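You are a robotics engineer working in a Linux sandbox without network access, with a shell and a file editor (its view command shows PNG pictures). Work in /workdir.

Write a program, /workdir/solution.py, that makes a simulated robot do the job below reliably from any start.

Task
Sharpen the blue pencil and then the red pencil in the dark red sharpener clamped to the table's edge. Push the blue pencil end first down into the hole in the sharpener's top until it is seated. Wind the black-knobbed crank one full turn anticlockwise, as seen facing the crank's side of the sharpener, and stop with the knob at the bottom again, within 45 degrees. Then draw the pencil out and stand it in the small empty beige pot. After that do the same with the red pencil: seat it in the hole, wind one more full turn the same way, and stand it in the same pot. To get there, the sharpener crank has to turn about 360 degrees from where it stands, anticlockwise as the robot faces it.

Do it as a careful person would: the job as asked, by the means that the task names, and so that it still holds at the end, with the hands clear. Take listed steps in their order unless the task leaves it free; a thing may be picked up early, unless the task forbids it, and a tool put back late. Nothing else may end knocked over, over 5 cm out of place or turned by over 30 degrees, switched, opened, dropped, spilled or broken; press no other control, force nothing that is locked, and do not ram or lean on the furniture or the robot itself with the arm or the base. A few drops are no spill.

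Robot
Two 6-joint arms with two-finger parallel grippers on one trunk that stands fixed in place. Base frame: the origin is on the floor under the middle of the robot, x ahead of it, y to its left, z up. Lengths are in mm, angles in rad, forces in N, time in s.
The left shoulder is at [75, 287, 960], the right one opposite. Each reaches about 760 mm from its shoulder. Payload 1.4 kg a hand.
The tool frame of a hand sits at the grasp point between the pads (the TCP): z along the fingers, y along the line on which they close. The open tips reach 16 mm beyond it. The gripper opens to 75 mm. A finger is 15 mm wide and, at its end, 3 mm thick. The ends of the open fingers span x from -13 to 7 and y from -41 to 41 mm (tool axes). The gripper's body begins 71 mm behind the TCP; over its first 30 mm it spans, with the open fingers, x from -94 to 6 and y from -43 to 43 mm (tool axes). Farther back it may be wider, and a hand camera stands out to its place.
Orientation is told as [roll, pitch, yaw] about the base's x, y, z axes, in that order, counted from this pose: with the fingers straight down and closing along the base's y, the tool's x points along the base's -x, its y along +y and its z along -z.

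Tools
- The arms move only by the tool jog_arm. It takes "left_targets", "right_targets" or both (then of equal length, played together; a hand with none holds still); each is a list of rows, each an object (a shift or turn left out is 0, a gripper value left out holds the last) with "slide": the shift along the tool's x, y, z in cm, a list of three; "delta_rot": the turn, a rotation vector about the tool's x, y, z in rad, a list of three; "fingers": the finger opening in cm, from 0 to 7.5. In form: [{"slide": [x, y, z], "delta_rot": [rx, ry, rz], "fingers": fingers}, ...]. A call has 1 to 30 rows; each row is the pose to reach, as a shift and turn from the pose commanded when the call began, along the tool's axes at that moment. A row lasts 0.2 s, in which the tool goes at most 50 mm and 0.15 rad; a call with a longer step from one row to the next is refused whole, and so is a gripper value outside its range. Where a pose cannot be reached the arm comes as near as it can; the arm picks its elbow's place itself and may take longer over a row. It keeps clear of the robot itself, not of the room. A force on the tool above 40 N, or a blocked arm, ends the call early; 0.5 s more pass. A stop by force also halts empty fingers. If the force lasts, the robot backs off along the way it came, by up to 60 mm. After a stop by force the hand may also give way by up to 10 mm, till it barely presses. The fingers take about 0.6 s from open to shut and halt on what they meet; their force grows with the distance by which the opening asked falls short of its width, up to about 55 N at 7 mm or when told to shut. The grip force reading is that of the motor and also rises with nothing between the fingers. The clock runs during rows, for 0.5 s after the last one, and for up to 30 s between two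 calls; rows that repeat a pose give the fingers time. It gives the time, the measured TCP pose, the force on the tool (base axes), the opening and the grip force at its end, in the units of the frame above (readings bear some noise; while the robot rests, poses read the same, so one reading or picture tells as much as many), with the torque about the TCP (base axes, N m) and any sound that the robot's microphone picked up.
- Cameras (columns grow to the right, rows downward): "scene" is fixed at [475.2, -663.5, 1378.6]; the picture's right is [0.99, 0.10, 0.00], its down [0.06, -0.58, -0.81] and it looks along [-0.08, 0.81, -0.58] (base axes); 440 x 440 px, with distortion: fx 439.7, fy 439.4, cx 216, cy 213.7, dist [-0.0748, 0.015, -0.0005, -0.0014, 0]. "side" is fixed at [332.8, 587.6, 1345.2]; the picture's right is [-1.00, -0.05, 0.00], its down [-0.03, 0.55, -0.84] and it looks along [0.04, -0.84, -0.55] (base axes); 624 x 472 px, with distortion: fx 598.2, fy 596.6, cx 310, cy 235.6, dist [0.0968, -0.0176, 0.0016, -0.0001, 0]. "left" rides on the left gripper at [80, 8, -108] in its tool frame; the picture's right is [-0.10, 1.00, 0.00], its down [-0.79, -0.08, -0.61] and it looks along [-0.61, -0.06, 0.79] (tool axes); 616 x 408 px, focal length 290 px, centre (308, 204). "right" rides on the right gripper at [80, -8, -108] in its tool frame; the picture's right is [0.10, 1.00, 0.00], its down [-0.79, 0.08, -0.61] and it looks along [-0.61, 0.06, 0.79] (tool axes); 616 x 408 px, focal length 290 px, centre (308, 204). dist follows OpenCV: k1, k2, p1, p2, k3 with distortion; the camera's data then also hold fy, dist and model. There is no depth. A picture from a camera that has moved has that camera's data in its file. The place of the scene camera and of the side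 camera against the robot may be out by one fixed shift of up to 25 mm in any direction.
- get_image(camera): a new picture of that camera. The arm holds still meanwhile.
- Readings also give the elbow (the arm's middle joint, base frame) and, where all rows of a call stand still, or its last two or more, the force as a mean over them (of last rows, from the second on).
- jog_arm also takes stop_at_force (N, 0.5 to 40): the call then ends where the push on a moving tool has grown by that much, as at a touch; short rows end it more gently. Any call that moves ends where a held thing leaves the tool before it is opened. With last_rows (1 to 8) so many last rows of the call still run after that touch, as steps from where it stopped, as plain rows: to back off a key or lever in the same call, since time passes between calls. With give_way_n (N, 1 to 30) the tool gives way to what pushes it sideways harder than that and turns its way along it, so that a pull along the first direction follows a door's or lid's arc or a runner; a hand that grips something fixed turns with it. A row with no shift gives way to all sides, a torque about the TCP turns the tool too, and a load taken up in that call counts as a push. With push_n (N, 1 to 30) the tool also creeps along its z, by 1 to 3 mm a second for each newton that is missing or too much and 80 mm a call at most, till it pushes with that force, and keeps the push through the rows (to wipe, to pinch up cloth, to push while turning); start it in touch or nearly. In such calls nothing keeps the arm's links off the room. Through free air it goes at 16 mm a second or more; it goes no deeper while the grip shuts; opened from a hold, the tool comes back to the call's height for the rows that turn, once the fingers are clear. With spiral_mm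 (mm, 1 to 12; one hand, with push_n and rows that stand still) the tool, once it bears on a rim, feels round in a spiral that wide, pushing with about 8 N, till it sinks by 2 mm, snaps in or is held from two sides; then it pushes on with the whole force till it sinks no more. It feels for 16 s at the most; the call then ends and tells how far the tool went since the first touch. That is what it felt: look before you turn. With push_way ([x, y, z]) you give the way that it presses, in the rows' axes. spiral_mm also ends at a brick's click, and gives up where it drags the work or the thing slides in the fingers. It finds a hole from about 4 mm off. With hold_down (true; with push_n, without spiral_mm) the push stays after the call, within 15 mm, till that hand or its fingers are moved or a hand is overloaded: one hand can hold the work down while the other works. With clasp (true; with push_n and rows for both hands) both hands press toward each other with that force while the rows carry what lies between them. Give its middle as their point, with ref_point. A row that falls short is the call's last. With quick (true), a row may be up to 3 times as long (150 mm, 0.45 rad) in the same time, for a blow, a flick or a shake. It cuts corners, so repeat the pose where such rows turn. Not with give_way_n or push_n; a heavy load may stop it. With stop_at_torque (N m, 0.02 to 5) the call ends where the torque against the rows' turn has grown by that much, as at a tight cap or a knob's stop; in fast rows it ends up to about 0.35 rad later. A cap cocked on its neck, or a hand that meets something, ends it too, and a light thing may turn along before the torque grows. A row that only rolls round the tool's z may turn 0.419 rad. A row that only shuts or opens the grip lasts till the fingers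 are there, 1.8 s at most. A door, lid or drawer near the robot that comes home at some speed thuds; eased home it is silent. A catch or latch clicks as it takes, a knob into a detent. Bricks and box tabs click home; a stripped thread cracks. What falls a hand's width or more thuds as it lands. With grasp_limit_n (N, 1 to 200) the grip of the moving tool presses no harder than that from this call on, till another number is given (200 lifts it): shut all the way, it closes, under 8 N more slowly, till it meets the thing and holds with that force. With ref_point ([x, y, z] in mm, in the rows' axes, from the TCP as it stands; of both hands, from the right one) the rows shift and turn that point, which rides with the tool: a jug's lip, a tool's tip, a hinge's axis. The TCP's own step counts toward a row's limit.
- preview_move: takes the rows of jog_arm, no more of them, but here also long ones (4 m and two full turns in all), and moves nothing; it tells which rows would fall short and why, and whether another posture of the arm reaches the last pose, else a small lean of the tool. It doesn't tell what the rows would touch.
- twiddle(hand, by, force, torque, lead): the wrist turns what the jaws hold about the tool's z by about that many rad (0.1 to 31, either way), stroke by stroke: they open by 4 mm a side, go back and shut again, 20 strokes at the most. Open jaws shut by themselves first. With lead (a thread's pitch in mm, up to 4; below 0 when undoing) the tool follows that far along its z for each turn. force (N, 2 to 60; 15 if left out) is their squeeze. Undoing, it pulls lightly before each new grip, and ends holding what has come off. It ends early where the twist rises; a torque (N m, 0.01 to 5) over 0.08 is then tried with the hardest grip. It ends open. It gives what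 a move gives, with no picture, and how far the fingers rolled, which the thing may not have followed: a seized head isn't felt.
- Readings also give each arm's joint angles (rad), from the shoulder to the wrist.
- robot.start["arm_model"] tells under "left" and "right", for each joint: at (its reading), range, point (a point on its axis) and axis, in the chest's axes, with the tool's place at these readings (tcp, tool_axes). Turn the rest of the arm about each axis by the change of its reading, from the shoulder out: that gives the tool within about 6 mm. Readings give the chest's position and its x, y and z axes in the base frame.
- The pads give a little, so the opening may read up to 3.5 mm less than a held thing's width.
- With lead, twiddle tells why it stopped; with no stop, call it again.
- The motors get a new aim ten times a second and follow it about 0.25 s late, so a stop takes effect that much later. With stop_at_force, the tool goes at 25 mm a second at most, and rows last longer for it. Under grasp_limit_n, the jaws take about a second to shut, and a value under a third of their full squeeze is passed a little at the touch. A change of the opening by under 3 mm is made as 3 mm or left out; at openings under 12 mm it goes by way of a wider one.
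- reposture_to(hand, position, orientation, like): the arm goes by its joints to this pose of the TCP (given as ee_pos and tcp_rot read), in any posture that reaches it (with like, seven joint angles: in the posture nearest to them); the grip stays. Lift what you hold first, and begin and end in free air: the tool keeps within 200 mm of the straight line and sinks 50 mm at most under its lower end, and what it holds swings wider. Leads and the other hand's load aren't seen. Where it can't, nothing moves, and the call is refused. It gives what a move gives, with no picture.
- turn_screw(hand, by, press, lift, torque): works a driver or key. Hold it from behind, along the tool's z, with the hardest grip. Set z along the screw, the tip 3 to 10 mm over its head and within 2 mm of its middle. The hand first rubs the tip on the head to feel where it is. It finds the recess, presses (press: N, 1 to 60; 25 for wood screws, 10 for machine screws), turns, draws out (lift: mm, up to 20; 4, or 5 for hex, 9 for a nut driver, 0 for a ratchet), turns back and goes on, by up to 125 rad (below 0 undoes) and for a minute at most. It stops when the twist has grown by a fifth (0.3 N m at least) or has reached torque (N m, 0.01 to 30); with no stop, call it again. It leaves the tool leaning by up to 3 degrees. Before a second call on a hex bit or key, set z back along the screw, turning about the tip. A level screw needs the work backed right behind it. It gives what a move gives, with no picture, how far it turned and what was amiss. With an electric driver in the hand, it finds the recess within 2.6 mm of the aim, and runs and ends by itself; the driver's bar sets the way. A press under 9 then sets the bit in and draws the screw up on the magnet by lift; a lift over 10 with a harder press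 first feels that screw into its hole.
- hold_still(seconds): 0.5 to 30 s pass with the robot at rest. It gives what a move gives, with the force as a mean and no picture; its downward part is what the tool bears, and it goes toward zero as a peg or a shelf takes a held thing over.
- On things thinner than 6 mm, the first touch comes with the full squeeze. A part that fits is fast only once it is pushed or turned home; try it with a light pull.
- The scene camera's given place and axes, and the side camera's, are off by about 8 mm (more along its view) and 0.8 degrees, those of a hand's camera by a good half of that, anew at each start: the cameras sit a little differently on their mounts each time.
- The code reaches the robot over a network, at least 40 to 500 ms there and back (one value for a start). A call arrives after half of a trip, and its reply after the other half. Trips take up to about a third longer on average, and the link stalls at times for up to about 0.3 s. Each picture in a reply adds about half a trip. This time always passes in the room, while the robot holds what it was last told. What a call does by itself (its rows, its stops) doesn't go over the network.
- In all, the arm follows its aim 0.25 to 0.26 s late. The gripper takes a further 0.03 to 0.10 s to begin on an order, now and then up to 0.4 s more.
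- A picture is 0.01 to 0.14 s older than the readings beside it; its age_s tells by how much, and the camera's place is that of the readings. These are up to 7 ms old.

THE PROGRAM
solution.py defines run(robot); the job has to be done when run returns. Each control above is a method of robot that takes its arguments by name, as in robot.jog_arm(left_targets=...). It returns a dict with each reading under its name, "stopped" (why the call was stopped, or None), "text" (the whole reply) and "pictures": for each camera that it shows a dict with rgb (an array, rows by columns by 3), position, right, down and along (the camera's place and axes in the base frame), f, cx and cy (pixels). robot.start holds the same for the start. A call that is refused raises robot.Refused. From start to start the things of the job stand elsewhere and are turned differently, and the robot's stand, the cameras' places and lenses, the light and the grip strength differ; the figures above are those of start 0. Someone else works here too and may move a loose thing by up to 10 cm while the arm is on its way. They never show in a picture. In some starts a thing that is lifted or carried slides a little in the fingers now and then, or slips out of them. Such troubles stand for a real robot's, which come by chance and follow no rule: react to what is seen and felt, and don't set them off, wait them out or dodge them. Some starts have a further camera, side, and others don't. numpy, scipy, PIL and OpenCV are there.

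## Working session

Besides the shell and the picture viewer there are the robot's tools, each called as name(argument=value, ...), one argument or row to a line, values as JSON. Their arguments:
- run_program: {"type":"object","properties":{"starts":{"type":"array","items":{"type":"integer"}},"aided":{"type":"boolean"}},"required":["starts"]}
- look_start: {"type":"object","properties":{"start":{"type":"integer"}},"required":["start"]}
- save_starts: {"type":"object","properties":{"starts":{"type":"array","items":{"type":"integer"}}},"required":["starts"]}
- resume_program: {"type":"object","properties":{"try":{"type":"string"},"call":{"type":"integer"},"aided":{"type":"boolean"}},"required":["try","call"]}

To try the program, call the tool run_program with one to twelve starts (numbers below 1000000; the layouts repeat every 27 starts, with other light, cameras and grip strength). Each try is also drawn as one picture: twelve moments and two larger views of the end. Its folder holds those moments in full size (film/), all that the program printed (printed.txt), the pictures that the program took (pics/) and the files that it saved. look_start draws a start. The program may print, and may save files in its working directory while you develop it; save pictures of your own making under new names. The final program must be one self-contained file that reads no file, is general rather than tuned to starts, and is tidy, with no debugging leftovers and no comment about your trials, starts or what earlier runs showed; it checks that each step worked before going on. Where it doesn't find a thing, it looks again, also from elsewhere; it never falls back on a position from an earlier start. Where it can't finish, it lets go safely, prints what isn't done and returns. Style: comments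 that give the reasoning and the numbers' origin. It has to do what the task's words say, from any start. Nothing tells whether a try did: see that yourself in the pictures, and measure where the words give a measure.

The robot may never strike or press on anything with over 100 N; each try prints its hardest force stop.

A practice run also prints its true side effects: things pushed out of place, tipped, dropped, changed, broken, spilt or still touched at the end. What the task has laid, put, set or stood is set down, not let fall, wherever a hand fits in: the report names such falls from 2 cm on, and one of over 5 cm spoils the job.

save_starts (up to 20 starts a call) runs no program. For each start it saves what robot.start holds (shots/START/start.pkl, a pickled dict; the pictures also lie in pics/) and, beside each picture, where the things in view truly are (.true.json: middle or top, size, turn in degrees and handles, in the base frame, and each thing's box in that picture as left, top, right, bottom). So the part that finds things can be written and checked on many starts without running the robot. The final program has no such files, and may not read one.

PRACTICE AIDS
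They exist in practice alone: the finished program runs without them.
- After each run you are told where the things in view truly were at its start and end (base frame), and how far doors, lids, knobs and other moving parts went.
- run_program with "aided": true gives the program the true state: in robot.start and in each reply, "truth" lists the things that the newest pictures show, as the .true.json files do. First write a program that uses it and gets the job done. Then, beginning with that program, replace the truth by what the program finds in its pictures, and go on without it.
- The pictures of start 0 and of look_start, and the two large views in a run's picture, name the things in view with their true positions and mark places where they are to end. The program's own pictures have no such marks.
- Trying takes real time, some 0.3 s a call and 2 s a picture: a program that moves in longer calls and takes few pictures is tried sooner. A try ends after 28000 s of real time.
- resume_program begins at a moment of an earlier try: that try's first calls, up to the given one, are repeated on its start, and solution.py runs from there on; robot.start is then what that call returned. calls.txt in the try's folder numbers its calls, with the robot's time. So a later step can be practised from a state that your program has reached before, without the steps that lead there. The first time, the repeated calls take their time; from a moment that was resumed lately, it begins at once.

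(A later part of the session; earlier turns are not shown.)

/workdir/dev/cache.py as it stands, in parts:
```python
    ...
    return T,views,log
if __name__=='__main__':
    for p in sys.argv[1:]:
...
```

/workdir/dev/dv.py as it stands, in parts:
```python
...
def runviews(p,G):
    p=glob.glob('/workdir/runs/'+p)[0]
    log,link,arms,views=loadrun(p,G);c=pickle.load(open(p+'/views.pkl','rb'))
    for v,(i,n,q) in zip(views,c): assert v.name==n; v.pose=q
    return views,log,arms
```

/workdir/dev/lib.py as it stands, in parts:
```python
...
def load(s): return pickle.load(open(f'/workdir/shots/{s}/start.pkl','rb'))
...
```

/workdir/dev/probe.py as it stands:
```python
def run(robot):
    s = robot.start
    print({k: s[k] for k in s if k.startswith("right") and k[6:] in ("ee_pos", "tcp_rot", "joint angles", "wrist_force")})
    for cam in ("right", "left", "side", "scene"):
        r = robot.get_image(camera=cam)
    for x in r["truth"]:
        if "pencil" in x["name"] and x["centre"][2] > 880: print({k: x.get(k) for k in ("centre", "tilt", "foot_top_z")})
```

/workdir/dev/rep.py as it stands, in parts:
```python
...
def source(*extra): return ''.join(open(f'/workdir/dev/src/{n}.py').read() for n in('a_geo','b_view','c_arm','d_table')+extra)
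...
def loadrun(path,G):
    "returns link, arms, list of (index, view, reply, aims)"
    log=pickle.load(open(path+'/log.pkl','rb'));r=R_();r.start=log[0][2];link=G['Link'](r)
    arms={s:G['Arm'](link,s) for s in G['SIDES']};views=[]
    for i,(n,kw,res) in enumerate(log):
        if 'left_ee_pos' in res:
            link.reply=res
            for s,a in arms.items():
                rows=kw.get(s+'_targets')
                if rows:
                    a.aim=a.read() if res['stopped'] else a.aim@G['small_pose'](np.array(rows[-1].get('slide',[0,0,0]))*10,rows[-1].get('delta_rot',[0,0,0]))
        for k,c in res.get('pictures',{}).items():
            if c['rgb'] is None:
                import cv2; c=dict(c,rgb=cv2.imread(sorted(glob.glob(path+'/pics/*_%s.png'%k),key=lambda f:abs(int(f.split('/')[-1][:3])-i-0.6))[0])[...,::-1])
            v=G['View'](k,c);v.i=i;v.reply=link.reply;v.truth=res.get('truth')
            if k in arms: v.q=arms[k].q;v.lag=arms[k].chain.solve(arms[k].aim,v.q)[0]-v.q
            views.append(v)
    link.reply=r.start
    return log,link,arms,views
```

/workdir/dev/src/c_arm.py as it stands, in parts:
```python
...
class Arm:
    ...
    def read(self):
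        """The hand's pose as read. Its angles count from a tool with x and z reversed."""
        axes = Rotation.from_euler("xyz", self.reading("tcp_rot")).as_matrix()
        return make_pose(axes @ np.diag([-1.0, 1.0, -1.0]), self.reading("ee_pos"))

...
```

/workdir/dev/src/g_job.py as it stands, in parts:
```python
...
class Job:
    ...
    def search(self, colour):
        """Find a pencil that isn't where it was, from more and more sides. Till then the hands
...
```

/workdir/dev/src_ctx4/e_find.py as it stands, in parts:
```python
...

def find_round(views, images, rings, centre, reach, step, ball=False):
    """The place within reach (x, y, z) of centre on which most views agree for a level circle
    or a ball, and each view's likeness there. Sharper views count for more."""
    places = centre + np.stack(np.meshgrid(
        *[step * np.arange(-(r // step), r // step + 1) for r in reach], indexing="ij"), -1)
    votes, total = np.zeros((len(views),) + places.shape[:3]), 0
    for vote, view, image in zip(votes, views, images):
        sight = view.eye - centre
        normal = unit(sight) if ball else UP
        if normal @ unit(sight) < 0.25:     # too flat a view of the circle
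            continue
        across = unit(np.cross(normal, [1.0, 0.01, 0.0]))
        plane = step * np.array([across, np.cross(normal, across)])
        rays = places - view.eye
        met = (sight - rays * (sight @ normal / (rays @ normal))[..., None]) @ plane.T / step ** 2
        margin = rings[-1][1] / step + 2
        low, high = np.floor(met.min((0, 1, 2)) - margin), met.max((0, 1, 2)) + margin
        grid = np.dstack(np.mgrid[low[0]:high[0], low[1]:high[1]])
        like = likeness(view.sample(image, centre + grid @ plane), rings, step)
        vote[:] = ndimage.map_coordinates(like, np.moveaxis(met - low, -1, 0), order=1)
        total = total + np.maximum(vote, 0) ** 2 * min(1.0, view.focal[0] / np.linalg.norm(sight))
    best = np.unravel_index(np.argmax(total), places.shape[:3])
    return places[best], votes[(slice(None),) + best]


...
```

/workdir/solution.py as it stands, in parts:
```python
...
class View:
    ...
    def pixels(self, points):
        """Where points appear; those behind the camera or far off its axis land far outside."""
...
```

```bash
cd /workdir; cp dev/final_v1.py solution.py; cd dev; cat > crop.py <<'EOF'
import json,cv2,glob,sys,numpy as np
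from rep import source
G={}; exec(source(),G)
tiles=[]
for run in sys.argv[1:]:
    row=[]
    for p in sorted(glob.glob(f'/workdir/runs/{run}/pics/*.png'))[-4:]:
        d=json.load(open(p[:-4]+'.json')); im=cv2.imread(p); d['rgb']=im[...,::-1]
        v=G['View']('x',d); u=v.pixels(np.array([[480,75,855.]]))[0]
        s=v.focal[0]/np.linalg.norm(v.eye-[480,75,855]); k=3.0/s
        t=cv2.warpAffine(im,np.array([[k,0,120-k*u[0]],[0,k,110-k*u[1]]]),(240,220),flags=cv2.INTER_CUBIC); cv2.putText(t,run[:3]+p.split('/')[-1][3:-4],(3,14),0,0.5,(0,255,0)); row.append(t)
    tiles.append(np.hstack(row))
cv2.imwrite('v.png',np.vstack(tiles))
EOF
python3 crop.py 027_start783020 028_start783020 029_start783020
```

```text
(no output)
```

View /workdir/dev/v.png

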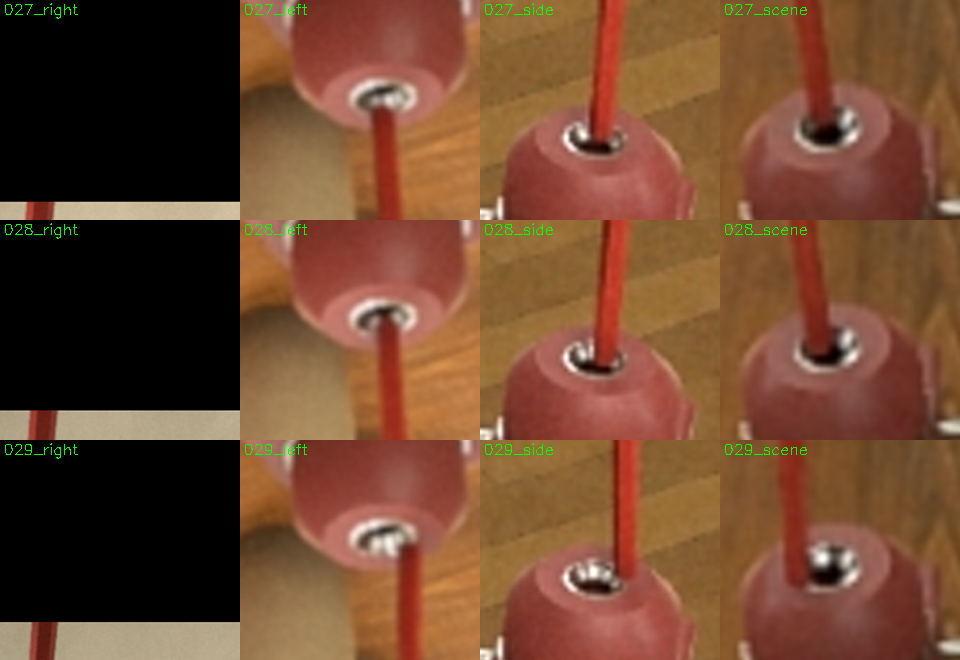

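```bash
cd /workdir/dev; cat > mouth2.py <<'EOF'
import glob,re,sys,pickle,numpy as np
np.set_printoptions(precision=2,suppress=True,linewidth=200)
num=lambda s:np.array(s.split(),float)
rows=[];st=[]
for d in sorted(glob.glob('/workdir/runs/'+sys.argv[1])):
    try: L=open(d+'/notes.txt').read().split('\n'); log=pickle.load(open(d+'/log.pkl','rb'))
    except Exception: continue
    hole=[num(re.search(r'\[(.*?)\]',l)[1]) for l in L if ' survey ' in l and '[' in l][-1]
    H=[np.array(x['top']) for x in log[0][2]['truth'] if x['name']=='sharpener hole'][0]
    stage=None;cur={}
    for l in L:
        m=re.match(r'(\d+) leave \S+ \[\[(.*?)\] \[(.*?)\] (\S+)\]',l)
        if m: cur={'head':float(m[4]),'d':d[14:]}
        m=re.match(r'(\d+)    down (\S+) \[(.*?)\] lag',l)
        if m: stage=m[2]; cur['r'+stage]=num(m[3])
        m=re.match(r'(\d+) held \[(.*?)\] tip \[(.*?)\] top \[(.*?)\]',l)
        if m and stage in('20','11','-22') and 'r26' in cur:
            T=[x for x in log[int(m[1])][2].get('truth') or [] if 'pencil' in x['name'] and x['centre'][2]>880 and np.linalg.norm(np.array(x['centre'])[:2]-H[:2])<15]
            if T: cur['t'+stage]=np.array(T[0]['centre'])[:2]-H[:2]; cur['e'+stage]=(num(m[3])+num(m[4])/2-hole)[:2]; cur['z'+stage]=num(m[3])[2]-hole[2]-(T[0]['foot_top_z'][0]-850); cur['c'+stage]=num(m[2])[:3]
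            if stage=='-22' and 't11' in cur and 't-22' in cur: rows.append(cur)
        m=re.match(r'(\d+) standing \[(.*?)\] \[(.*?)\]',l)
        if m and stage=='-44.0': st.append(num(m[3])); stage=None
print(len(rows))
def show(n,v): v=np.array(v); print(n.ljust(34),'mean',v.mean(0),'sd',v.std(0),'max',np.abs(v).max(0))
def loc(r,v): h=np.radians(r['head']); return np.array([v[0]*np.cos(h)+v[1]*np.sin(h),-v[0]*np.sin(h)+v[1]*np.cos(h)])
show('true centre at 11',[r['t11'] for r in rows]); show('est-true centre at 11',[r['e11']-r['t11'] for r in rows]); show('  (along, across heading)',[loc(r,r['e11']-r['t11']) for r in rows])
show('est-true z at 11',[[r['z11']] for r in rows]); show('est-true z at -22',[[r['z-22']] for r in rows])
show('true centre at -22',[r['t-22'] for r in rows]); show('est-true centre at -22',[r['e-22']-r['t-22'] for r in rows])
for k in('11','-22'): show('tip change in hand at '+k,[r['c'+k] for r in rows])
for k in('7','3','-1','-6','-14'): show('track '+k,[r['r'+k] for r in rows]); show('  (along, across)',[loc(r,r['r'+k]) for r in rows])
show('standing, off est. hole',st)
EOF
python3 mouth2.py "01[1-8]_*"
```

```text
90
true centre at 11                  mean [-0.64 -0.12] sd [1.09 1.03] max [5. 3.]
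est-true centre at 11              mean [0.55 0.03] sd [0.76 0.49] max [5.1  1.35]
  (along, across heading)          mean [0.31 0.11] sd [0.53 0.85] max [1.99 4.74]
est-true z at 11                   mean [-1.39] sd [1.14] max [5.8]
est-true z at -22                  mean [-1.36] sd [1.19] max [4.7]
true centre at -22                 mean [-0.22 -0.1 ] sd [1.05 0.75] max [4. 2.]
est-true centre at -22             mean [ 0.55 -0.05] sd [0.69 0.4 ] max [4.1 1. ]
tip change in hand at 11           mean [ 0.18 -0.14 -0.11] sd [0.56 0.78 0.38] max [1.5 2.6 1.2]
tip change in hand at -22          mean [ 0.03 -0.12 -0.11] sd [0.98 0.96 0.42] max [6.5 3.7 1.1]
track 7                            mean [-0.    0.03 -0.08] sd [0.59 0.66 0.8 ] max [1.4 1.8 3. ]
  (along, across)                  mean [-0.09 -0.14] sd [0.59 0.64] max [1.87 1.76]
track 3                            mean [-0.1   0.06 -0.08] sd [0.58 0.47 0.84] max [2.1 1.  4.1]
  (along, across)                  mean [-0.15  0.01] sd [0.57 0.48] max [2.12 1.19]
track -1                           mean [-0.05  0.03 -0.05] sd [0.53 0.54 0.82] max [1.5 1.9 3.5]
  (along, across)                  mean [0.03 0.02] sd [0.57 0.5 ] max [1.92 1.22]
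track -6                           mean [0.12 0.13 0.16] sd [0.58 0.45 0.89] max [1.3 1.8 2.9]
  (along, across)                  mean [0.11 0.05] sd [0.57 0.48] max [2.   1.42]
track -14                          mean [ 0.07 -0.    0.22] sd [0.63 0.43 0.85] max [1.5 1.5 3.4]
  (along, across)                  mean [0.17 0.03] sd [0.59 0.46] max [1.81 1.1 ]
standing, off est. hole            mean [1.33 0.49] sd [0.84 0.98] max [2.9 2.4]
```

```bash
cd /workdir/dev; cat >> mouth2.py <<'EOF'
for r in sorted(rows,key=lambda r:-np.linalg.norm(r['e11']-r['t11']))[:8]: print(r['d'],'est-true',r['e11']-r['t11'],r['e-22']-r['t-22'],'true',r['t11'],r['t-22'],'z %.1f'%r['z11'])
EOF
python3 mouth2.py "01[1-8]_*" | tail -8; python3 mouth2.py "01[5-8]_*" | head -5
```

```text
015_start56 est-true [5.1  0.65] [4.1  0.25] true [-5.  1.] [-4.  0.] z -0.3
015_start55 est-true [2.4  0.85] [1.25 0.35] true [-3. -1.] [-2. -1.] z 0.9
015_start56 est-true [2.1 0.1] [1.5 0. ] true [0. 1.] [0. 0.] z -2.3
015_start55 est-true [ 1.65 -0.25] [1.4  0.45] true [-1. -2.] [-2.  0.] z -2.3
017_start75 est-true [ 1.55 -0.55] [ 1.25 -0.65] true [-1.  1.] [0. 1.] z -0.6
017_start75 est-true [ 1.55 -0.55] [1.25 0.2 ] true [-3.  1.] [-1.  0.] z -3.1
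017_start76 est-true [0.9  1.25] [3.4 1. ] true [-1. -1.] [0. 0.] z -0.6
012_start43 est-true [1.35 0.7 ] [0.5  0.35] true [-1.  0.] [0. 0.] z -1.3
52
true centre at 11                  mean [-0.77 -0.21] sd [1.17 1.01] max [5. 2.]
est-true centre at 11              mean [0.66 0.05] sd [0.88 0.48] max [5.1  1.25]
  (along, across heading)          mean [0.39 0.14] sd [0.56 0.98] max [1.99 4.74]
est-true z at 11                   mean [-1.43] sd [0.88] max [3.1]
```

```bash
cd /workdir/dev; awk '/ leave /{n++} n==1 || n==3' ../runs/015_start56/notes.txt | grep -v "shown\|votes\|travel\|knob\|stroke\|grip\|   down" | cut -c1-150 | head -24; grep survey ../runs/015_start56/notes.txt | cut -c1-120; python3 - <<'EOF'
import json,glob,numpy as np
np.set_printoptions(precision=0,suppress=True)
seen=set()
for d in sorted(glob.glob('/workdir/runs/0[12][59]_start*')):
    o=[]
    for c in('scene','side'):
        try: o.append(np.array(json.load(open(d+f'/pics/000_{c}.json'))['position']))
        except Exception: o.append(None)
    print(d.split('start')[-1],*o,end=' | ')
EOF
```

```text
18 leave 0.96 [[486.8 78.8 811.9] [0.0 0.0 1.0] -60.0]
19 watch right 50.0 50.0 1.00 70
21 watch right -5.0 10.0 1.00 55
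24    pencil blue -1.50 {right0:[-0.0 1.2] right1:[-0.1 -0.8] scene2:[-0.1 0.2]}
24 held [1.5 -5.5 -1.6 1.5 -5.1 -1.3] tip [481.7 76.6 906.8] top [-1.1 -0.8 175.0]
24    est-truth [0.4 0.5 0.4] tilt 179 z [906.0 1082.0]
29    pencil blue -0.50 {right0:[-0.2 -0.6] scene1:[-0.2 -0.6]}
29 held [0.5 5.1 1.7 0.5 4.8 2.4] tip [491.7 80.5 870.1] top [0.2 -1.0 175.0]
29    est-truth [5.9 1.2 -0.3] tilt 179 z [870.0 1045.0]
33    pencil blue 0.50 {right0:[-0.2 -0.5] scene1:[-0.2 -0.5]}
33 held [-0.5 0.1 -1.1 -0.5 0.1 -1.1] tip [486.7 81.0 862.6] top [0.4 -1.1 175.0]
33    est-truth [5.1 0.6 0.2] tilt 179 z [863.0 1038.0]
41    pencil blue 1.50 {right0:[-0.1 -0.5] scene1:[-0.1 -0.5]}
41 held [-1.5 0.2 -0.5 -1.5 0.1 -0.8] tip [488.3 78.9 830.1] top [-2.8 0.3 175.0]
41    est-truth [4.1 0.3 1.7] tilt 179 z [829.0 1004.0]
51    pencil blue 0.50 {left0:[0.4 -0.4] right1:[-0.3 -0.0] scene2:[0.1 -0.2]}
51    pencil blue -0.50 {left0:[0.4 -0.4] right1:[-0.3 -0.0] scene2:[0.1 -0.2]}
51 standing [4.8 -0.8 -38.0] [1.0 -0.7] [-12.6 -0.5 136.1]
51    est-truth [3.1 0.3 0.1] tilt 174 z [812.0 987.0]
51 wind left -25 0.54
115 plan left True 1.42 1.00 [[96.0 0.0 101.0] [-27.7 0.0 -22.7]]
115 plan right True 1.39 1.00 [[132.2 0.0 38.2] [-36.8 0.0 -7.1]]
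120    pencil blue -0.50 {left0:[-0.5 0.1] scene2:[-0.1 -0.0]}
120 draw [-1.2 -0.6 -0.6 -4.5 -0.5 -1.0] -46.1
8 survey 750.2 [486.8 78.8 849.9] [-65.5 -1.0 -76.5] [583.3 11.7 830.2] {blue:[[398.7 106.1 753.7] [413.2 -68.3 753.7]] 
54 [ 429.  578. 1355.] [ 838. -520. 1355.] | 55 [ 788.  245. 1557.] [ 765. -606. 1775.] | 56 [ 741.  134. 1545.] [ 779. -528. 1781.] | 57 [ 388. -611. 1389.] [ 459.  730. 1623.] | 58 [ 584. -543. 1503.] [  772. -1043.  2028.] | 59 [ 502. -583. 1377.] [ 728.  -73. 1503.] | 60 [ 633. -735. 1612.] [  -99. -1058.  1864.] | 61 [ 528.  583. 1381.] [ 422. -946. 1479.] | 108 [ 698. -557. 1440.] [ 621.  778. 1624.] | 1089 [ 312. -521. 1414.] [  730. -1030.  1890.] | 217 [ 830. -596. 1316.] [ 481.  617. 1312.] | 326 [ 643. -493. 1385.] [ 467.  583. 1384.] | 435 [ 775. 1114. 1649.] [ 290. -995. 1458.] | 544 [ 608. -852. 1690.] [ 541. 1144. 1948.] | 653 [ 419.  791. 1566.] [ 803. -728. 1567.] | 762 [ 363. -806. 1608.] [ 718.   52. 1500.] | 871 [ 466. -607. 1347.] [ 465.  624. 1347.] | 980 [ 863. -473. 1340.] [ 646.  864. 1516.] | 270010 [ 673. -532. 1348.] [ 474.  607. 1348.] | 300008 [ 641.  293. 1503.] [ 695. -387. 1503.] | 333327 [ 755. -790. 1572.] [ 663.  896. 1570.] | 405013 [ 444. -488. 1434.] [  618. -1007.  1946.] | 459014 [ 697. -496. 1416.] [ 219. -871. 1634.] | 513015 [ 579. -912. 1578.] [ 376.  512. 1372.] | 567016 [ 206. -873. 1601.] [ 702. -513. 1389.] | 621017 [ 773.  116. 1518.] [ 470.  650. 1799.] | 675018 [ 361. -554. 1388.] [ 722.   40. 1534.] | 729019 [ 395.  552. 1289.] [ 627. -588. 1290.] | 783020 [ 395.  612. 1353.] [ 561. -624. 1354.] | 837021 [ 670. -497. 1463.] [ 692. 1139. 1955.] | 783020 None None | 
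```

```bash
cd /workdir/dev; cat > holeref.py <<'EOF'
import glob,re,sys,pickle,json,cv2,numpy as np
from rep import source
from multiprocessing import Pool
np.set_printoptions(precision=2,suppress=True,linewidth=200)
G={'note':lambda*a:None}; exec(source('e_find'),G)
num=lambda s:np.array(s.split(),float)
def getviews(d,log):
    "log index -> View with its located pose"
    V=pickle.load(open(d+'/views.pkl','rb')); fs=sorted(glob.glob(d+'/pics/*.png')); fs=[f for f in fs if not f.split('/')[-1].startswith('000')]
    calls=[i for i,(n,kw,r) in enumerate(log) if n=='get_image']; assert len(calls)==len(fs),(len(calls),len(fs))
    P={i:(n,p) for i,n,p in V if i>0}
    def get(i):
        f=fs[calls.index(i)]; n,p=P[i]; assert f.endswith(n+'.png')
        c=dict(log[i][2]['pictures'][n],rgb=cv2.imread(f)[...,::-1]); v=G['View'](n,c); v.pose=p; return v
    return calls,get
def one(d):
    out=[]
    try: L=open(d+'/notes.txt').read().split('\n'); log=pickle.load(open(d+'/log.pkl','rb')); calls,get=getviews(d,log)
    except Exception as e: return out
    hole=[num(re.search(r'\[(.*?)\]',l)[1]) for l in L if ' survey ' in l and '[' in l][-1]
    H=[np.array(x['top']) for x in log[0][2]['truth'] if x['name']=='sharpener hole'][0]
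    stage=None;cur={}
    for l in L:
        m=re.match(r'(\d+) leave ',l)
        if m: cur={'a':int(m[1]),'d':d[14:]}; stage='leave'
        m=re.match(r'(\d+)    down (\S+) \[(.*?)\] lag',l)
        if m: stage=m[2]
        m=re.match(r'(\d+) held \[(.*?)\] tip \[(.*?)\] top \[(.*?)\]',l)
        if m and stage=='leave': cur['b']=int(m[1])
        if m and stage=='11' and 'b' in cur:
            T=[x for x in log[int(m[1])][2].get('truth') or [] if 'pencil' in x['name'] and x['centre'][2]>880 and np.linalg.norm(np.array(x['centre'])[:2]-H[:2])<15]
            if not T: continue
            views=[get(i) for i in calls if cur['a']<i<=cur['b']]
            reds=[np.minimum(G['tint'](v,'red'),0.12) for v in views]; rings=[(0,10.5,0),(10.5,18,1)]
            h1,v1=G['find_round'](views,reds,rings,hole,(4,4,3),0.3); h2,v2=G['find_round'](views,reds,rings,hole,(4,4,0),0.3)
            out.append((d[14:],len(views),(num(m[3])+num(m[4])/2-hole)[:2]-(np.array(T[0]['centre'])[:2]-H[:2]),h1-hole,h2-hole,v1))
    return out
if __name__=='__main__':
    R=sum(Pool(6).map(one,sorted(glob.glob('/workdir/runs/'+sys.argv[1]))),[]); R=[r for r in R if np.abs(r[2]).max()<4]
    for name,sel in(('all',R),('noside',[r for r in R if r[1]==3])):
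        e=np.array([r[2] for r in sel]); a=np.array([r[3] for r in sel]); b=np.array([r[4] for r in sel]); print(name,len(sel))
        for n,v in(('survey hole',e),('refined 3D',e-a[:,:2]),('refined 2D',e-b[:,:2]),('half 3D',e-a[:,:2]/2),('shift 3D',a)): print('  ',n.ljust(12),'mean',v.mean(0),'sd',v.std(0),'max',np.abs(v).max(0))
    print('second best vote min',min(np.sort(r[5])[-2] for r in R))
EOF
python3 holeref.py "01[2-8]_*"
```

```text
all 81
   survey hole  mean [0.52 0.03] sd [0.6  0.49] max [2.4  1.35]
   refined 3D   mean [ 0.66 -0.11] sd [0.62 0.54] max [2.4 1.4]
   refined 2D   mean [ 0.65 -0.16] sd [0.61 0.53] max [2.4 1.4]
   half 3D      mean [ 0.59 -0.04] sd [0.6  0.49] max [2.4 1.2]
   shift 3D     mean [-0.14  0.14 -0.01] sd [0.25 0.29 0.25] max [1.2 0.9 0.6]
noside 17
   survey hole  mean [0.78 0.17] sd [0.82 0.53] max [2.4  1.25]
   refined 3D   mean [1.1  0.08] sd [0.82 0.58] max [2.4 1. ]
   refined 2D   mean [0.99 0.06] sd [0.73 0.45] max [2.4  0.95]
   half 3D      mean [0.94 0.13] sd [0.8  0.53] max [2.4  0.95]
   shift 3D     mean [-0.32  0.09  0.09] sd [0.36 0.35 0.3 ] max [1.2 0.9 0.6]
second best vote min 0.6826491951942444
```

```bash
cd /workdir; cmp solution.py dev/final_v1.py && echo same; wc -l solution.py; ls; ls dev dev/src; ls tries 2>/dev/null | tail -20
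```

```text
same
1602 solution.py
__pycache__
dev
pics
runs
shots
solution.py
start0
dev:
ba.py
ba2.py
ba_dbg.py
ba_dbg2.py
base.py
cache.py
cams003.pkl
cr.py
crop.py
dv.py
e1.py
e2.py
fin.py
final_v1.py
fit1.py
fr.py
fr2.py
free005.pkl
g_job_old.py
holeref.py
jl.py
job_off.py
kin.py
laytest.py
lg.py
lib.py
look326.py
m1.py
m2.py
m3.py
m4.py
m5.py
m6.py
m7.py
m8.py
m_right.png
m_scene.png
m_side.png
mem.py
mk.sh
mont.py
mouth.py
mouth2.py
mover.py
ortho.py
pot.py
pot2.py
potfp.py
probe.py
rep.py
scale.py
seat_dbg.py
seatchk.py
seq.py
src
src_ctx4
st.py
summ.py
t1.py
t2.py
t3.py
t4.py
t5.py
t6.py
t7.py
tips.py
trk.py
v.png
v.py
z.png
z.py

dev/src:
a_geo.py
b_view.py
c_arm.py
d_table.py
e3.py
e_find.py
f_room.py
g_job.py
x_survey.py
y_faults.py
z_rec.py
```

```bash
cd /workdir; sed -n 1,420p solution.py
```

```text
"""Sharpen the blue pencil and then the red one, and stand both in the pot.

The hole is hardly wider than a pencil, while the cameras' places and the arms' readings are
centimetres out. So all of them are first tied to the wood grain of the table, which each new
picture shows again. Then each pencil is picked up, seated, given a turn of the crank, drawn out
and stood in the pot. The next step is always chosen by where the pencil was last seen or felt
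to be, so a slip, a miss or a thing moved by someone else only leads back to an earlier step.
"""
import itertools

import cv2
import numpy as np
from scipy import ndimage
from scipy.optimize import least_squares
from scipy.spatial import cKDTree
from scipy.spatial.distance import cdist
from scipy.spatial.transform import Rotation

UP = np.array([0.0, 0.0, 1.0])
SIDES = ("left", "right")
COLOURS = ("blue", "red")       # in the order of the task


class Trouble(Exception):
    """A step that could not be done; the text says which."""


# A fit to a picture that shows too little ends in one of the other two, and is retried as well.
SETBACKS = (Trouble, ValueError, cv2.error)


# ---------------------------------------------------------------- geometry
# A pose is a 4 x 4 matrix in the base frame; lengths are in mm.

def unit(v):
    return v / np.linalg.norm(v, axis=-1, keepdims=True)


def make_pose(axes, place):
    pose = np.eye(4)
    pose[:3, :3], pose[:3, 3] = axes, place
    return pose


def small_pose(shift, turn=(0, 0, 0)):
    return make_pose(Rotation.from_rotvec(turn).as_matrix(), shift)


def shifted(pose, shift):
    return small_pose(shift) @ pose


def backed(pose, mm):
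    """A hand's pose drawn back along its fingers."""
    return pose @ small_pose([0, 0, -mm])


def carry(pose, points):
    """Points given in a pose's own frame, as seen from outside it."""
    return np.asarray(points, float) @ np.swapaxes(pose[..., :3, :3], -1, -2) + (
        pose[..., None, :3, 3] if np.ndim(points) > 1 else pose[..., :3, 3])


def gap(a, b):
    """Shift and turn from pose a to pose b, along a's axes."""
    step = np.linalg.inv(a) @ b
    return step[:3, 3], Rotation.from_matrix(step[:3, :3]).as_rotvec()


def between(a, b, mm, rad):
    """Poses on the straight way from a to b, in steps no longer than given."""
    shift, turn = gap(a, b)
    count = int(max(np.linalg.norm(shift) / mm, np.linalg.norm(turn) / rad)) + 1
    return [a @ small_pose(shift * k / count, turn * k / count) for k in range(1, count + 1)]


def level(heading):
    """The level direction that many degrees to the left of straight ahead."""
    return np.array([np.cos(np.radians(heading)), np.sin(np.radians(heading)), 0.0])


def heading_of(direction):
    return np.degrees(np.arctan2(direction[1], direction[0]))


def hand_pose(place, heading, pitch):
    """Fingers raised by pitch degrees from straight down toward heading, jaws closing level."""
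    c, s = np.cos(np.radians(pitch)), np.sin(np.radians(pitch))
    x, z = -c * level(heading) - s * UP, s * level(heading) - c * UP
    return make_pose(np.column_stack([x, np.cross(z, x), z]), place)


def tamed(errors):
    """Errors in units of their spread, bent so that large ones pull only linearly."""
    return (errors / (1 + (errors / 2) ** 2) ** 0.25).ravel()


class Chain:
    """Kinematics of one arm. Joint angles may come with leading axes, to treat many at once."""

    JOINTS = [0, 1, 3, 4, 5, 6]     # the third of the seven readings has no joint behind it

    def __init__(self, start, side):
        model = start["arm_model"][side]
        chest = make_pose(np.array(start["chest axes"]).T, start["chest position"])
        self.rest_q = np.array(model["at"])[self.JOINTS]
        self.low, self.high = np.array(model["range"])[self.JOINTS].T
        self.points = carry(chest, np.array(model["point"])[self.JOINTS])
        self.axes = unit(np.array(model["axis"])[self.JOINTS] @ chest[:3, :3].T)
        tool = Rotation.from_matrix(chest[:3, :3] @ np.array(model["tool_axes"]).T)
        self.rest = make_pose(tool.as_matrix(), carry(chest, model["tcp"]))
        self.twists = np.zeros((6, 4, 4))
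        self.twists[:, :3, :3] = np.cross(np.eye(3), self.axes[:, None])
        self.twists[:, :3, 3] = np.cross(self.points, self.axes)

    def place(self, q):
        """The tool's pose, a point on each joint's axis, and those axes."""
        angle = (q - self.rest_q)[..., None, None]
        links = (np.eye(4) + np.sin(angle) * self.twists
                 + (1 - np.cos(angle)) * (self.twists @ self.twists))
        for i in range(1, 6):
            links[..., i, :, :] = links[..., i - 1, :, :] @ links[..., i, :, :]
        turns = links[..., :3, :3]
        points = (turns @ self.points[..., None])[..., 0] + links[..., :3, 3]
        return links[..., 5, :, :] @ self.rest, points, (turns @ self.axes[..., None])[..., 0]

    def tool(self, q):
        return self.place(q)[0]

    def solve(self, goal, q):
        """Joint angles for the goal poses, found from q by damped Newton steps, and the miss."""
        q = np.broadcast_to(q, goal.shape[:-2] + (6,)).copy()
        for _ in range(40):
            tool, points, axes = self.place(q)
            turn = goal[..., :3, :3] @ np.swapaxes(tool[..., :3, :3], -1, -2)
            turn = Rotation.from_matrix(turn.reshape(-1, 3, 3)).as_rotvec()
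            # 200 mm, about the hand's length, weigh as much as one radian.
            error = np.concatenate([(goal - tool)[..., :3, 3] / 200,
                                    turn.reshape(q.shape[:-1] + (3,))], -1)
            miss = 200 * np.linalg.norm(error, axis=-1)
            if miss.max() < 0.02:
                break
            lever = np.cross(axes, tool[..., None, :3, 3] - points) / 200
            rates = np.concatenate([lever, axes], -1)
            step = np.linalg.solve(rates @ np.swapaxes(rates, -1, -2) + 0.004 * np.eye(6),
                                   rates @ error[..., None])[..., 0]
            q += step * 0.4 / np.maximum(0.4, np.abs(step).max(-1, keepdims=True))
        return q, miss

    def slack(self, q):
        """Angle left to the nearest joint limit. The elbow is straight at 0.15, and toward
        there its friction throws the hand about by centimetres; so it counts from 0.4, by half."""
        left = np.minimum(q - self.low, self.high - q)
        return np.minimum(left.min(-1), (q[..., 2] - 0.4) / 2)


# ---------------------------------------------------------------- pictures

# The part of the table that the arms can work on, sampled at 1 mm for views from above.
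GRID_X, GRID_Y = np.meshgrid(np.arange(200.0, 950), np.arange(-550.0, 400), indexing="ij")


def blur(image, sigma):
    return cv2.GaussianBlur(np.asarray(image, np.float32), (0, 0), sigma)


class View:
    """One picture, with the pose of its camera (axes: right, down, along)."""

    def __init__(self, name, data):
        self.name = name
        self.rgb = np.asarray(data["rgb"], np.float32)
        self.focal = np.array([data["f"], data.get("fy", data["f"])], float)
        self.centre = np.array([data["cx"], data["cy"]]) - 0.5     # pixel middles count from 0
        self.dist = np.array(data.get("dist", np.zeros(5)), float)
        axes = Rotation.from_matrix(np.column_stack([data["right"], data["down"], data["along"]]))
        self.pose = self.given = make_pose(axes.as_matrix(), data["position"])
        self.q = None       # for a hand's camera: the joint readings at that moment

    @property
    def eye(self):
        return self.pose[:3, 3]

    def pixels(self, points):
        """Where points appear; those behind the camera or far off its axis land far outside."""
        local = (np.asarray(points, float) - self.eye) @ self.pose[:3, :3]
        depth = np.maximum(local[..., 2], 1.0)
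        x, y = local[..., 0] / depth, local[..., 1] / depth
        r2 = x * x + y * y
        k1, k2, p1, p2, k3 = self.dist
        gain = 1 + r2 * (k1 + r2 * (k2 + r2 * k3))
        bent = np.stack([x * gain + 2 * p1 * x * y + p2 * (r2 + 2 * x * x),
                         y * gain + 2 * p2 * x * y + p1 * (r2 + 2 * y * y)], -1)
        bent[(local[..., 2] < 1) | (r2 > 2)] = -9
        return bent * self.focal + self.centre

    def rays(self, pixels):
        """Directions in the base frame of the rays through pixels."""
        flat = ((np.asarray(pixels, float) - self.centre) / self.focal).reshape(-1, 1, 2)
        flat = cv2.undistortPoints(flat, np.eye(3), self.dist).reshape(np.shape(pixels))
        return np.insert(flat, 2, 1.0, axis=-1) @ self.pose[:3, :3].T

    def sample(self, image, points):
        """An image of this view read at a 2-D array of points; 0 outside the picture."""
        return cv2.remap(np.asarray(image, np.float32), self.pixels(points).astype(np.float32),
                         None, cv2.INTER_LINEAR)

    def from_above(self, image, height):
        return self.sample(image, np.dstack([GRID_X, GRID_Y, np.full_like(GRID_X, height)]))

    def wood(self):
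        """Pixels that are a full orange brown: green lies about midway between blue and red,
        and that holds under gloss and shade, which only add white or scale all three."""
        r, g, b = blur(self.rgb, 1.0).transpose(2, 0, 1)
        return (g - b > 0.25 * (r - b)) & (g - b < 0.8 * (r - b)) & (r - b > 0.3 * r) & (r > 30)


def on_plane(eye, rays, height):
    return eye + rays * ((height - eye[..., 2]) / rays[..., 2])[..., None]


def flat_view(pose, points):
    """Points as a camera of focal length 1 at that pose (or one pose a point) sees them."""
    local = np.einsum("...i,...ij->...j", points - pose[..., :3, 3], pose[..., :3, :3])
    return local[..., :2] / local[..., 2:]


class Grain:
    """Marks in the wood grain of a view. The picture is first redrawn from above, so that a
    mark looks alike from every camera, and freed of shading."""

    def __init__(self, view, height):
        self.view = view
        clean = cv2.erode(view.wood().astype(np.uint8), np.ones((5, 5)), borderValue=0)
        light = np.log(blur(view.rgb[..., :2].mean(2), 0.5) + 8)
        light, seen = view.from_above(np.dstack([light, clean]), height).transpose(2, 0, 1)
        # Grain is lost where a pixel covers more than 4.5 mm of table.
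        rise = view.eye[2] - height
        range2 = (GRID_X - view.eye[0]) ** 2 + (GRID_Y - view.eye[1]) ** 2 + rise ** 2
        seen = ((seen > 0.9) & (range2 < 4.5 * rise * view.focal[0])).astype(np.float32)
        detail = blur((light - blur(light * seen, 6) / (blur(seen, 6) + 1e-4)) * seen, 0.7)
        spread = np.sqrt(blur(detail ** 2 * seen, 15) / (blur(seen, 15) + 1e-4)) + 0.004
        image = np.clip(128 + 45 * seen * detail / spread, 0, 255).astype(np.uint8)
        sift = cv2.SIFT_create(contrastThreshold=0.02, edgeThreshold=20)
        found = sift.detect(image, cv2.erode(seen, np.ones((7, 7))).astype(np.uint8))
        found = list({mark.pt: mark for mark in found}.values())
        for mark in found:
            mark.angle = 0      # views from above agree in direction to a few degrees
        found, self.looks = sift.compute(image, found)
        spots = np.array([mark.pt[::-1] for mark in found]).reshape(-1, 2)
        spots = np.insert(spots + [GRID_X[0, 0], GRID_Y[0, 0]], 2, height, axis=1)
        self.flat = flat_view(view.pose, spots)

    def spots(self, height):
        """Where the marks lie on the table, going by the view's present pose."""
        rays = np.insert(self.flat, 2, 1.0, axis=1) @ self.view.pose[:3, :3].T
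        return on_plane(self.view.eye, rays, height)


def match_marks(spots_a, looks_a, spots_b, looks_b, within):
    """Index pairs of marks that look alike, lie that near and agree on one mapping."""
    nothing = np.zeros((0, 2), int)
    if min(len(spots_a), len(spots_b)) < 20:
        return nothing
    # In parts, since thousands of marks on either side make a large table of distances.
    near = np.concatenate([cdist(part, spots_b) < within for part in np.array_split(spots_a, 20)])
    best = cv2.BFMatcher().knnMatch(looks_a, looks_b, k=2, mask=near.view(np.uint8))
    pairs = np.array([(m[0].queryIdx, m[0].trainIdx) for m in best
                      if len(m) == 2 and m[0].distance < 0.8 * m[1].distance]).reshape(-1, 2)
    if len(pairs) < 20:
        return nothing
    _, good = cv2.findHomography(spots_a[pairs[:, 0], :2], spots_b[pairs[:, 1], :2],
                                 cv2.USAC_ACCURATE, 2.0)
    return pairs[good.ravel() > 0] if good is not None and good.sum() >= 20 else nothing


# ---------------------------------------------------------------- the arms

# What sets the true hand apart from its readings, as the spread to expect of each part:
# the joints' zeros (rad, largest in the wrist), their give under the arm's weight (rad per
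# 300 mm of lever), the camera's seat on the hand (mm, rad) and the arm's against the table (mm).
# Together they cover the few millimetres and 2 to 6 degrees that the robot's description gives.
ZEROS, GIVE, SEAT_SHIFT, SEAT_TURN, FOOT = (slice(0, 6), slice(6, 9), slice(9, 12),
                                            slice(12, 15), slice(15, 18))
ERROR_SPREAD = np.array([0.012, 0.012, 0.015, 0.03, 0.03, 0.06] + [0.02] * 3
                        + [7.0] * 3 + [0.008] * 3 + [1.5] * 3)
PLAY_SPREAD = 0.004         # rad: slack in a joint, different after each move

# Corners of the open fingertips that stand out in the hand's own picture (tool axes).
FINGERTIPS = np.array([[6.0, -39.0, 16.0], [6.0, 39.0, 16.0]])
OPEN = 75.0
EMPTY = 3.0     # mm: shut jaws read less only with nothing in them, as the pads give 3.5 at most


class Arm:
    """One arm, moved in true poses: its readings are corrected by what the cameras taught."""

    def __init__(self, link, side):
        self.link, self.side = link, side
        self.chain = Chain(link.reply, side)
        self.aim = self.read()      # the commanded pose, from which jog_arm counts its rows
        self.seat = np.linalg.inv(self.aim) @ View(side, link.reply["pictures"][side]).pose
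        self.errors = np.zeros(len(ERROR_SPREAD))
        self.firmness = np.diag(1 / ERROR_SPREAD)   # square root of the errors' inverse covariance
        self.play = np.zeros(6)
        self.held = None        # ends of the pencil in the fingers (tool axes), lower end first

    def reading(self, name):
        return np.array(self.link.reply[f"{self.side}_{name}"], float)

    def read(self):
        """The hand's pose as read. Its angles count from a tool with x and z reversed."""
        axes = Rotation.from_euler("xyz", self.reading("tcp_rot")).as_matrix()
        return make_pose(axes @ np.diag([-1.0, 1.0, -1.0]), self.reading("ee_pos"))

    @property
    def q(self):
        """The joint angles that go with the pose as read, which is finer than their readings."""
        return self.chain.solve(self.read(), self.reading("joint angles")[Chain.JOINTS])[0]

    @property
    def width(self):
        return float(self.reading("grip_width"))

    def bend(self, q, errors):
        """True joint angles less their readings. The weight is taken to act at the wrist."""
        tool, points, axes = self.chain.place(q)
        weight_at = carry(tool, [-44, 0, -130])[..., None, :]
        levers = np.sum(np.cross(weight_at - points, -UP) * axes, -1) / 300
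        return errors[ZEROS] + levers * np.concatenate([[0], errors[GIVE], [0, 0]])

    def true_tool(self, q, errors, play):
        return shifted(self.chain.tool(q + self.bend(q, errors) + play), errors[FOOT])

    def true_seat(self, errors):
        return self.seat @ small_pose(errors[SEAT_SHIFT], errors[SEAT_TURN])

    def true_camera(self, q, errors, play):
        return self.true_tool(q, errors, play) @ self.true_seat(errors)

    @property
    def pose(self):
        return self.true_tool(self.q, self.errors, self.play)

    def slack(self, q):
        """Angle left to the nearest joint limit, for true joint angles."""
        return self.chain.slack(q - self.errors[ZEROS])

    def learn(self, misfit):
        """Fold a measurement into the errors. misfit(errors, play) gives its residuals."""
        n = len(self.errors)

        def residuals(x):
            change = x[:n] * ERROR_SPREAD
            return np.concatenate([self.firmness @ change, x[n:],
                                   misfit(self.errors + change, x[n:] * PLAY_SPREAD)])

        fit = least_squares(residuals, np.zeros(n + 6), max_nfev=25)
        cover = np.linalg.inv(fit.jac.T @ fit.jac)[:n, :n]
        self.firmness = np.linalg.cholesky(np.linalg.inv(cover)).T / ERROR_SPREAD
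        self.errors, self.play = self.errors + fit.x[:n] * ERROR_SPREAD, fit.x[n:] * PLAY_SPREAD

    def seat_camera(self, views):
        """Find the camera's seat from the open fingertips. They are grey and stay put from
        picture to picture, while some colour or light passes behind them."""
        glow = np.max([blur(2 * np.ptp(v.rgb, axis=2) + v.rgb.max(2), 0.6) for v in views], 0)
        focal, centre = views[0].focal, views[0].centre
        tips = []
        # 50 pixels to every side are 25 mm there, over three times the seat's spread.
        for corner in np.int32(flat_view(self.seat, FINGERTIPS) * focal + centre) - 50:
            patch = cv2.resize(glow[corner[1]:, corner[0]:][:120, :100], None, fx=4, fy=4)
            dark, light = np.percentile(patch[-40:], 5), np.median(patch)
            parts, _ = ndimage.label(patch < (dark + light) / 2)
            foot = parts[-1][parts[-1] > 0]     # the finger comes in from the patch's lower edge
            if not len(foot):
                return
            rows, columns = np.nonzero(parts == np.bincount(foot).argmax())
            tip = np.array([columns[rows < rows.min() + 10].mean(), rows.min()])
            # 15 pixels below its tip a finger is some 20 wide; anything else isn't one.
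            if not 12 < np.sum(rows == rows.min() + 4 * 15) / 4 < 30:
                return
            tips.append((tip - 1.5) / 4 + corner)
        self.learn(lambda errors, play: tamed(
            (flat_view(self.true_seat(errors), FINGERTIPS) * focal + centre - tips) / 0.7))

    def commands(self, poses):
        """The poses that the readings must show for the hand truly to be at these."""
        q, _ = self.chain.solve(shifted(np.array(poses), -self.errors[FOOT]), self.chain.rest_q)
        return self.chain.tool(q - self.bend(q, self.errors) - self.play)

    def rows(self, commands, fingers):
        """Rows for jog_arm, which takes centimetres along the axes of the last command."""
        rows = []
        for command in commands:
            shift, turn = gap(self.aim, command)
            rows.append({"slide": list(shift / 10), "delta_rot": list(turn)})
            if fingers is not None:
                rows[-1]["fingers"] = fingers / 10
        return rows

    def jog(self, commands, fingers=None):
        """Run through commanded poses, 30 rows to a call. Tells whether the hand was stopped."""
        for first in range(0, len(commands), 30):
            part = commands[first:first + 30]
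            reply = self.link.call("jog_arm", **{f"{self.side}_targets": self.rows(part, fingers)})
            stopped = reply["stopped"] or "out of reach" in reply["text"]
            self.aim = self.read() if stopped else part[-1]
            if self.held is not None and self.width < EMPTY:
                self.held = None
                raise Trouble("the pencil slipped out of the fingers")
            if stopped:
                return True
        return False

    def move(self, *poses, mm=30, rad=0.11, fingers=None):
        """Go in straight legs through true poses, at most that far in a row of 0.2 s."""
        commands = [self.aim]
        for command in self.commands(poses):
            commands += between(commands[-1], command, mm, rad)
        return self.jog(commands[1:], fingers)
```

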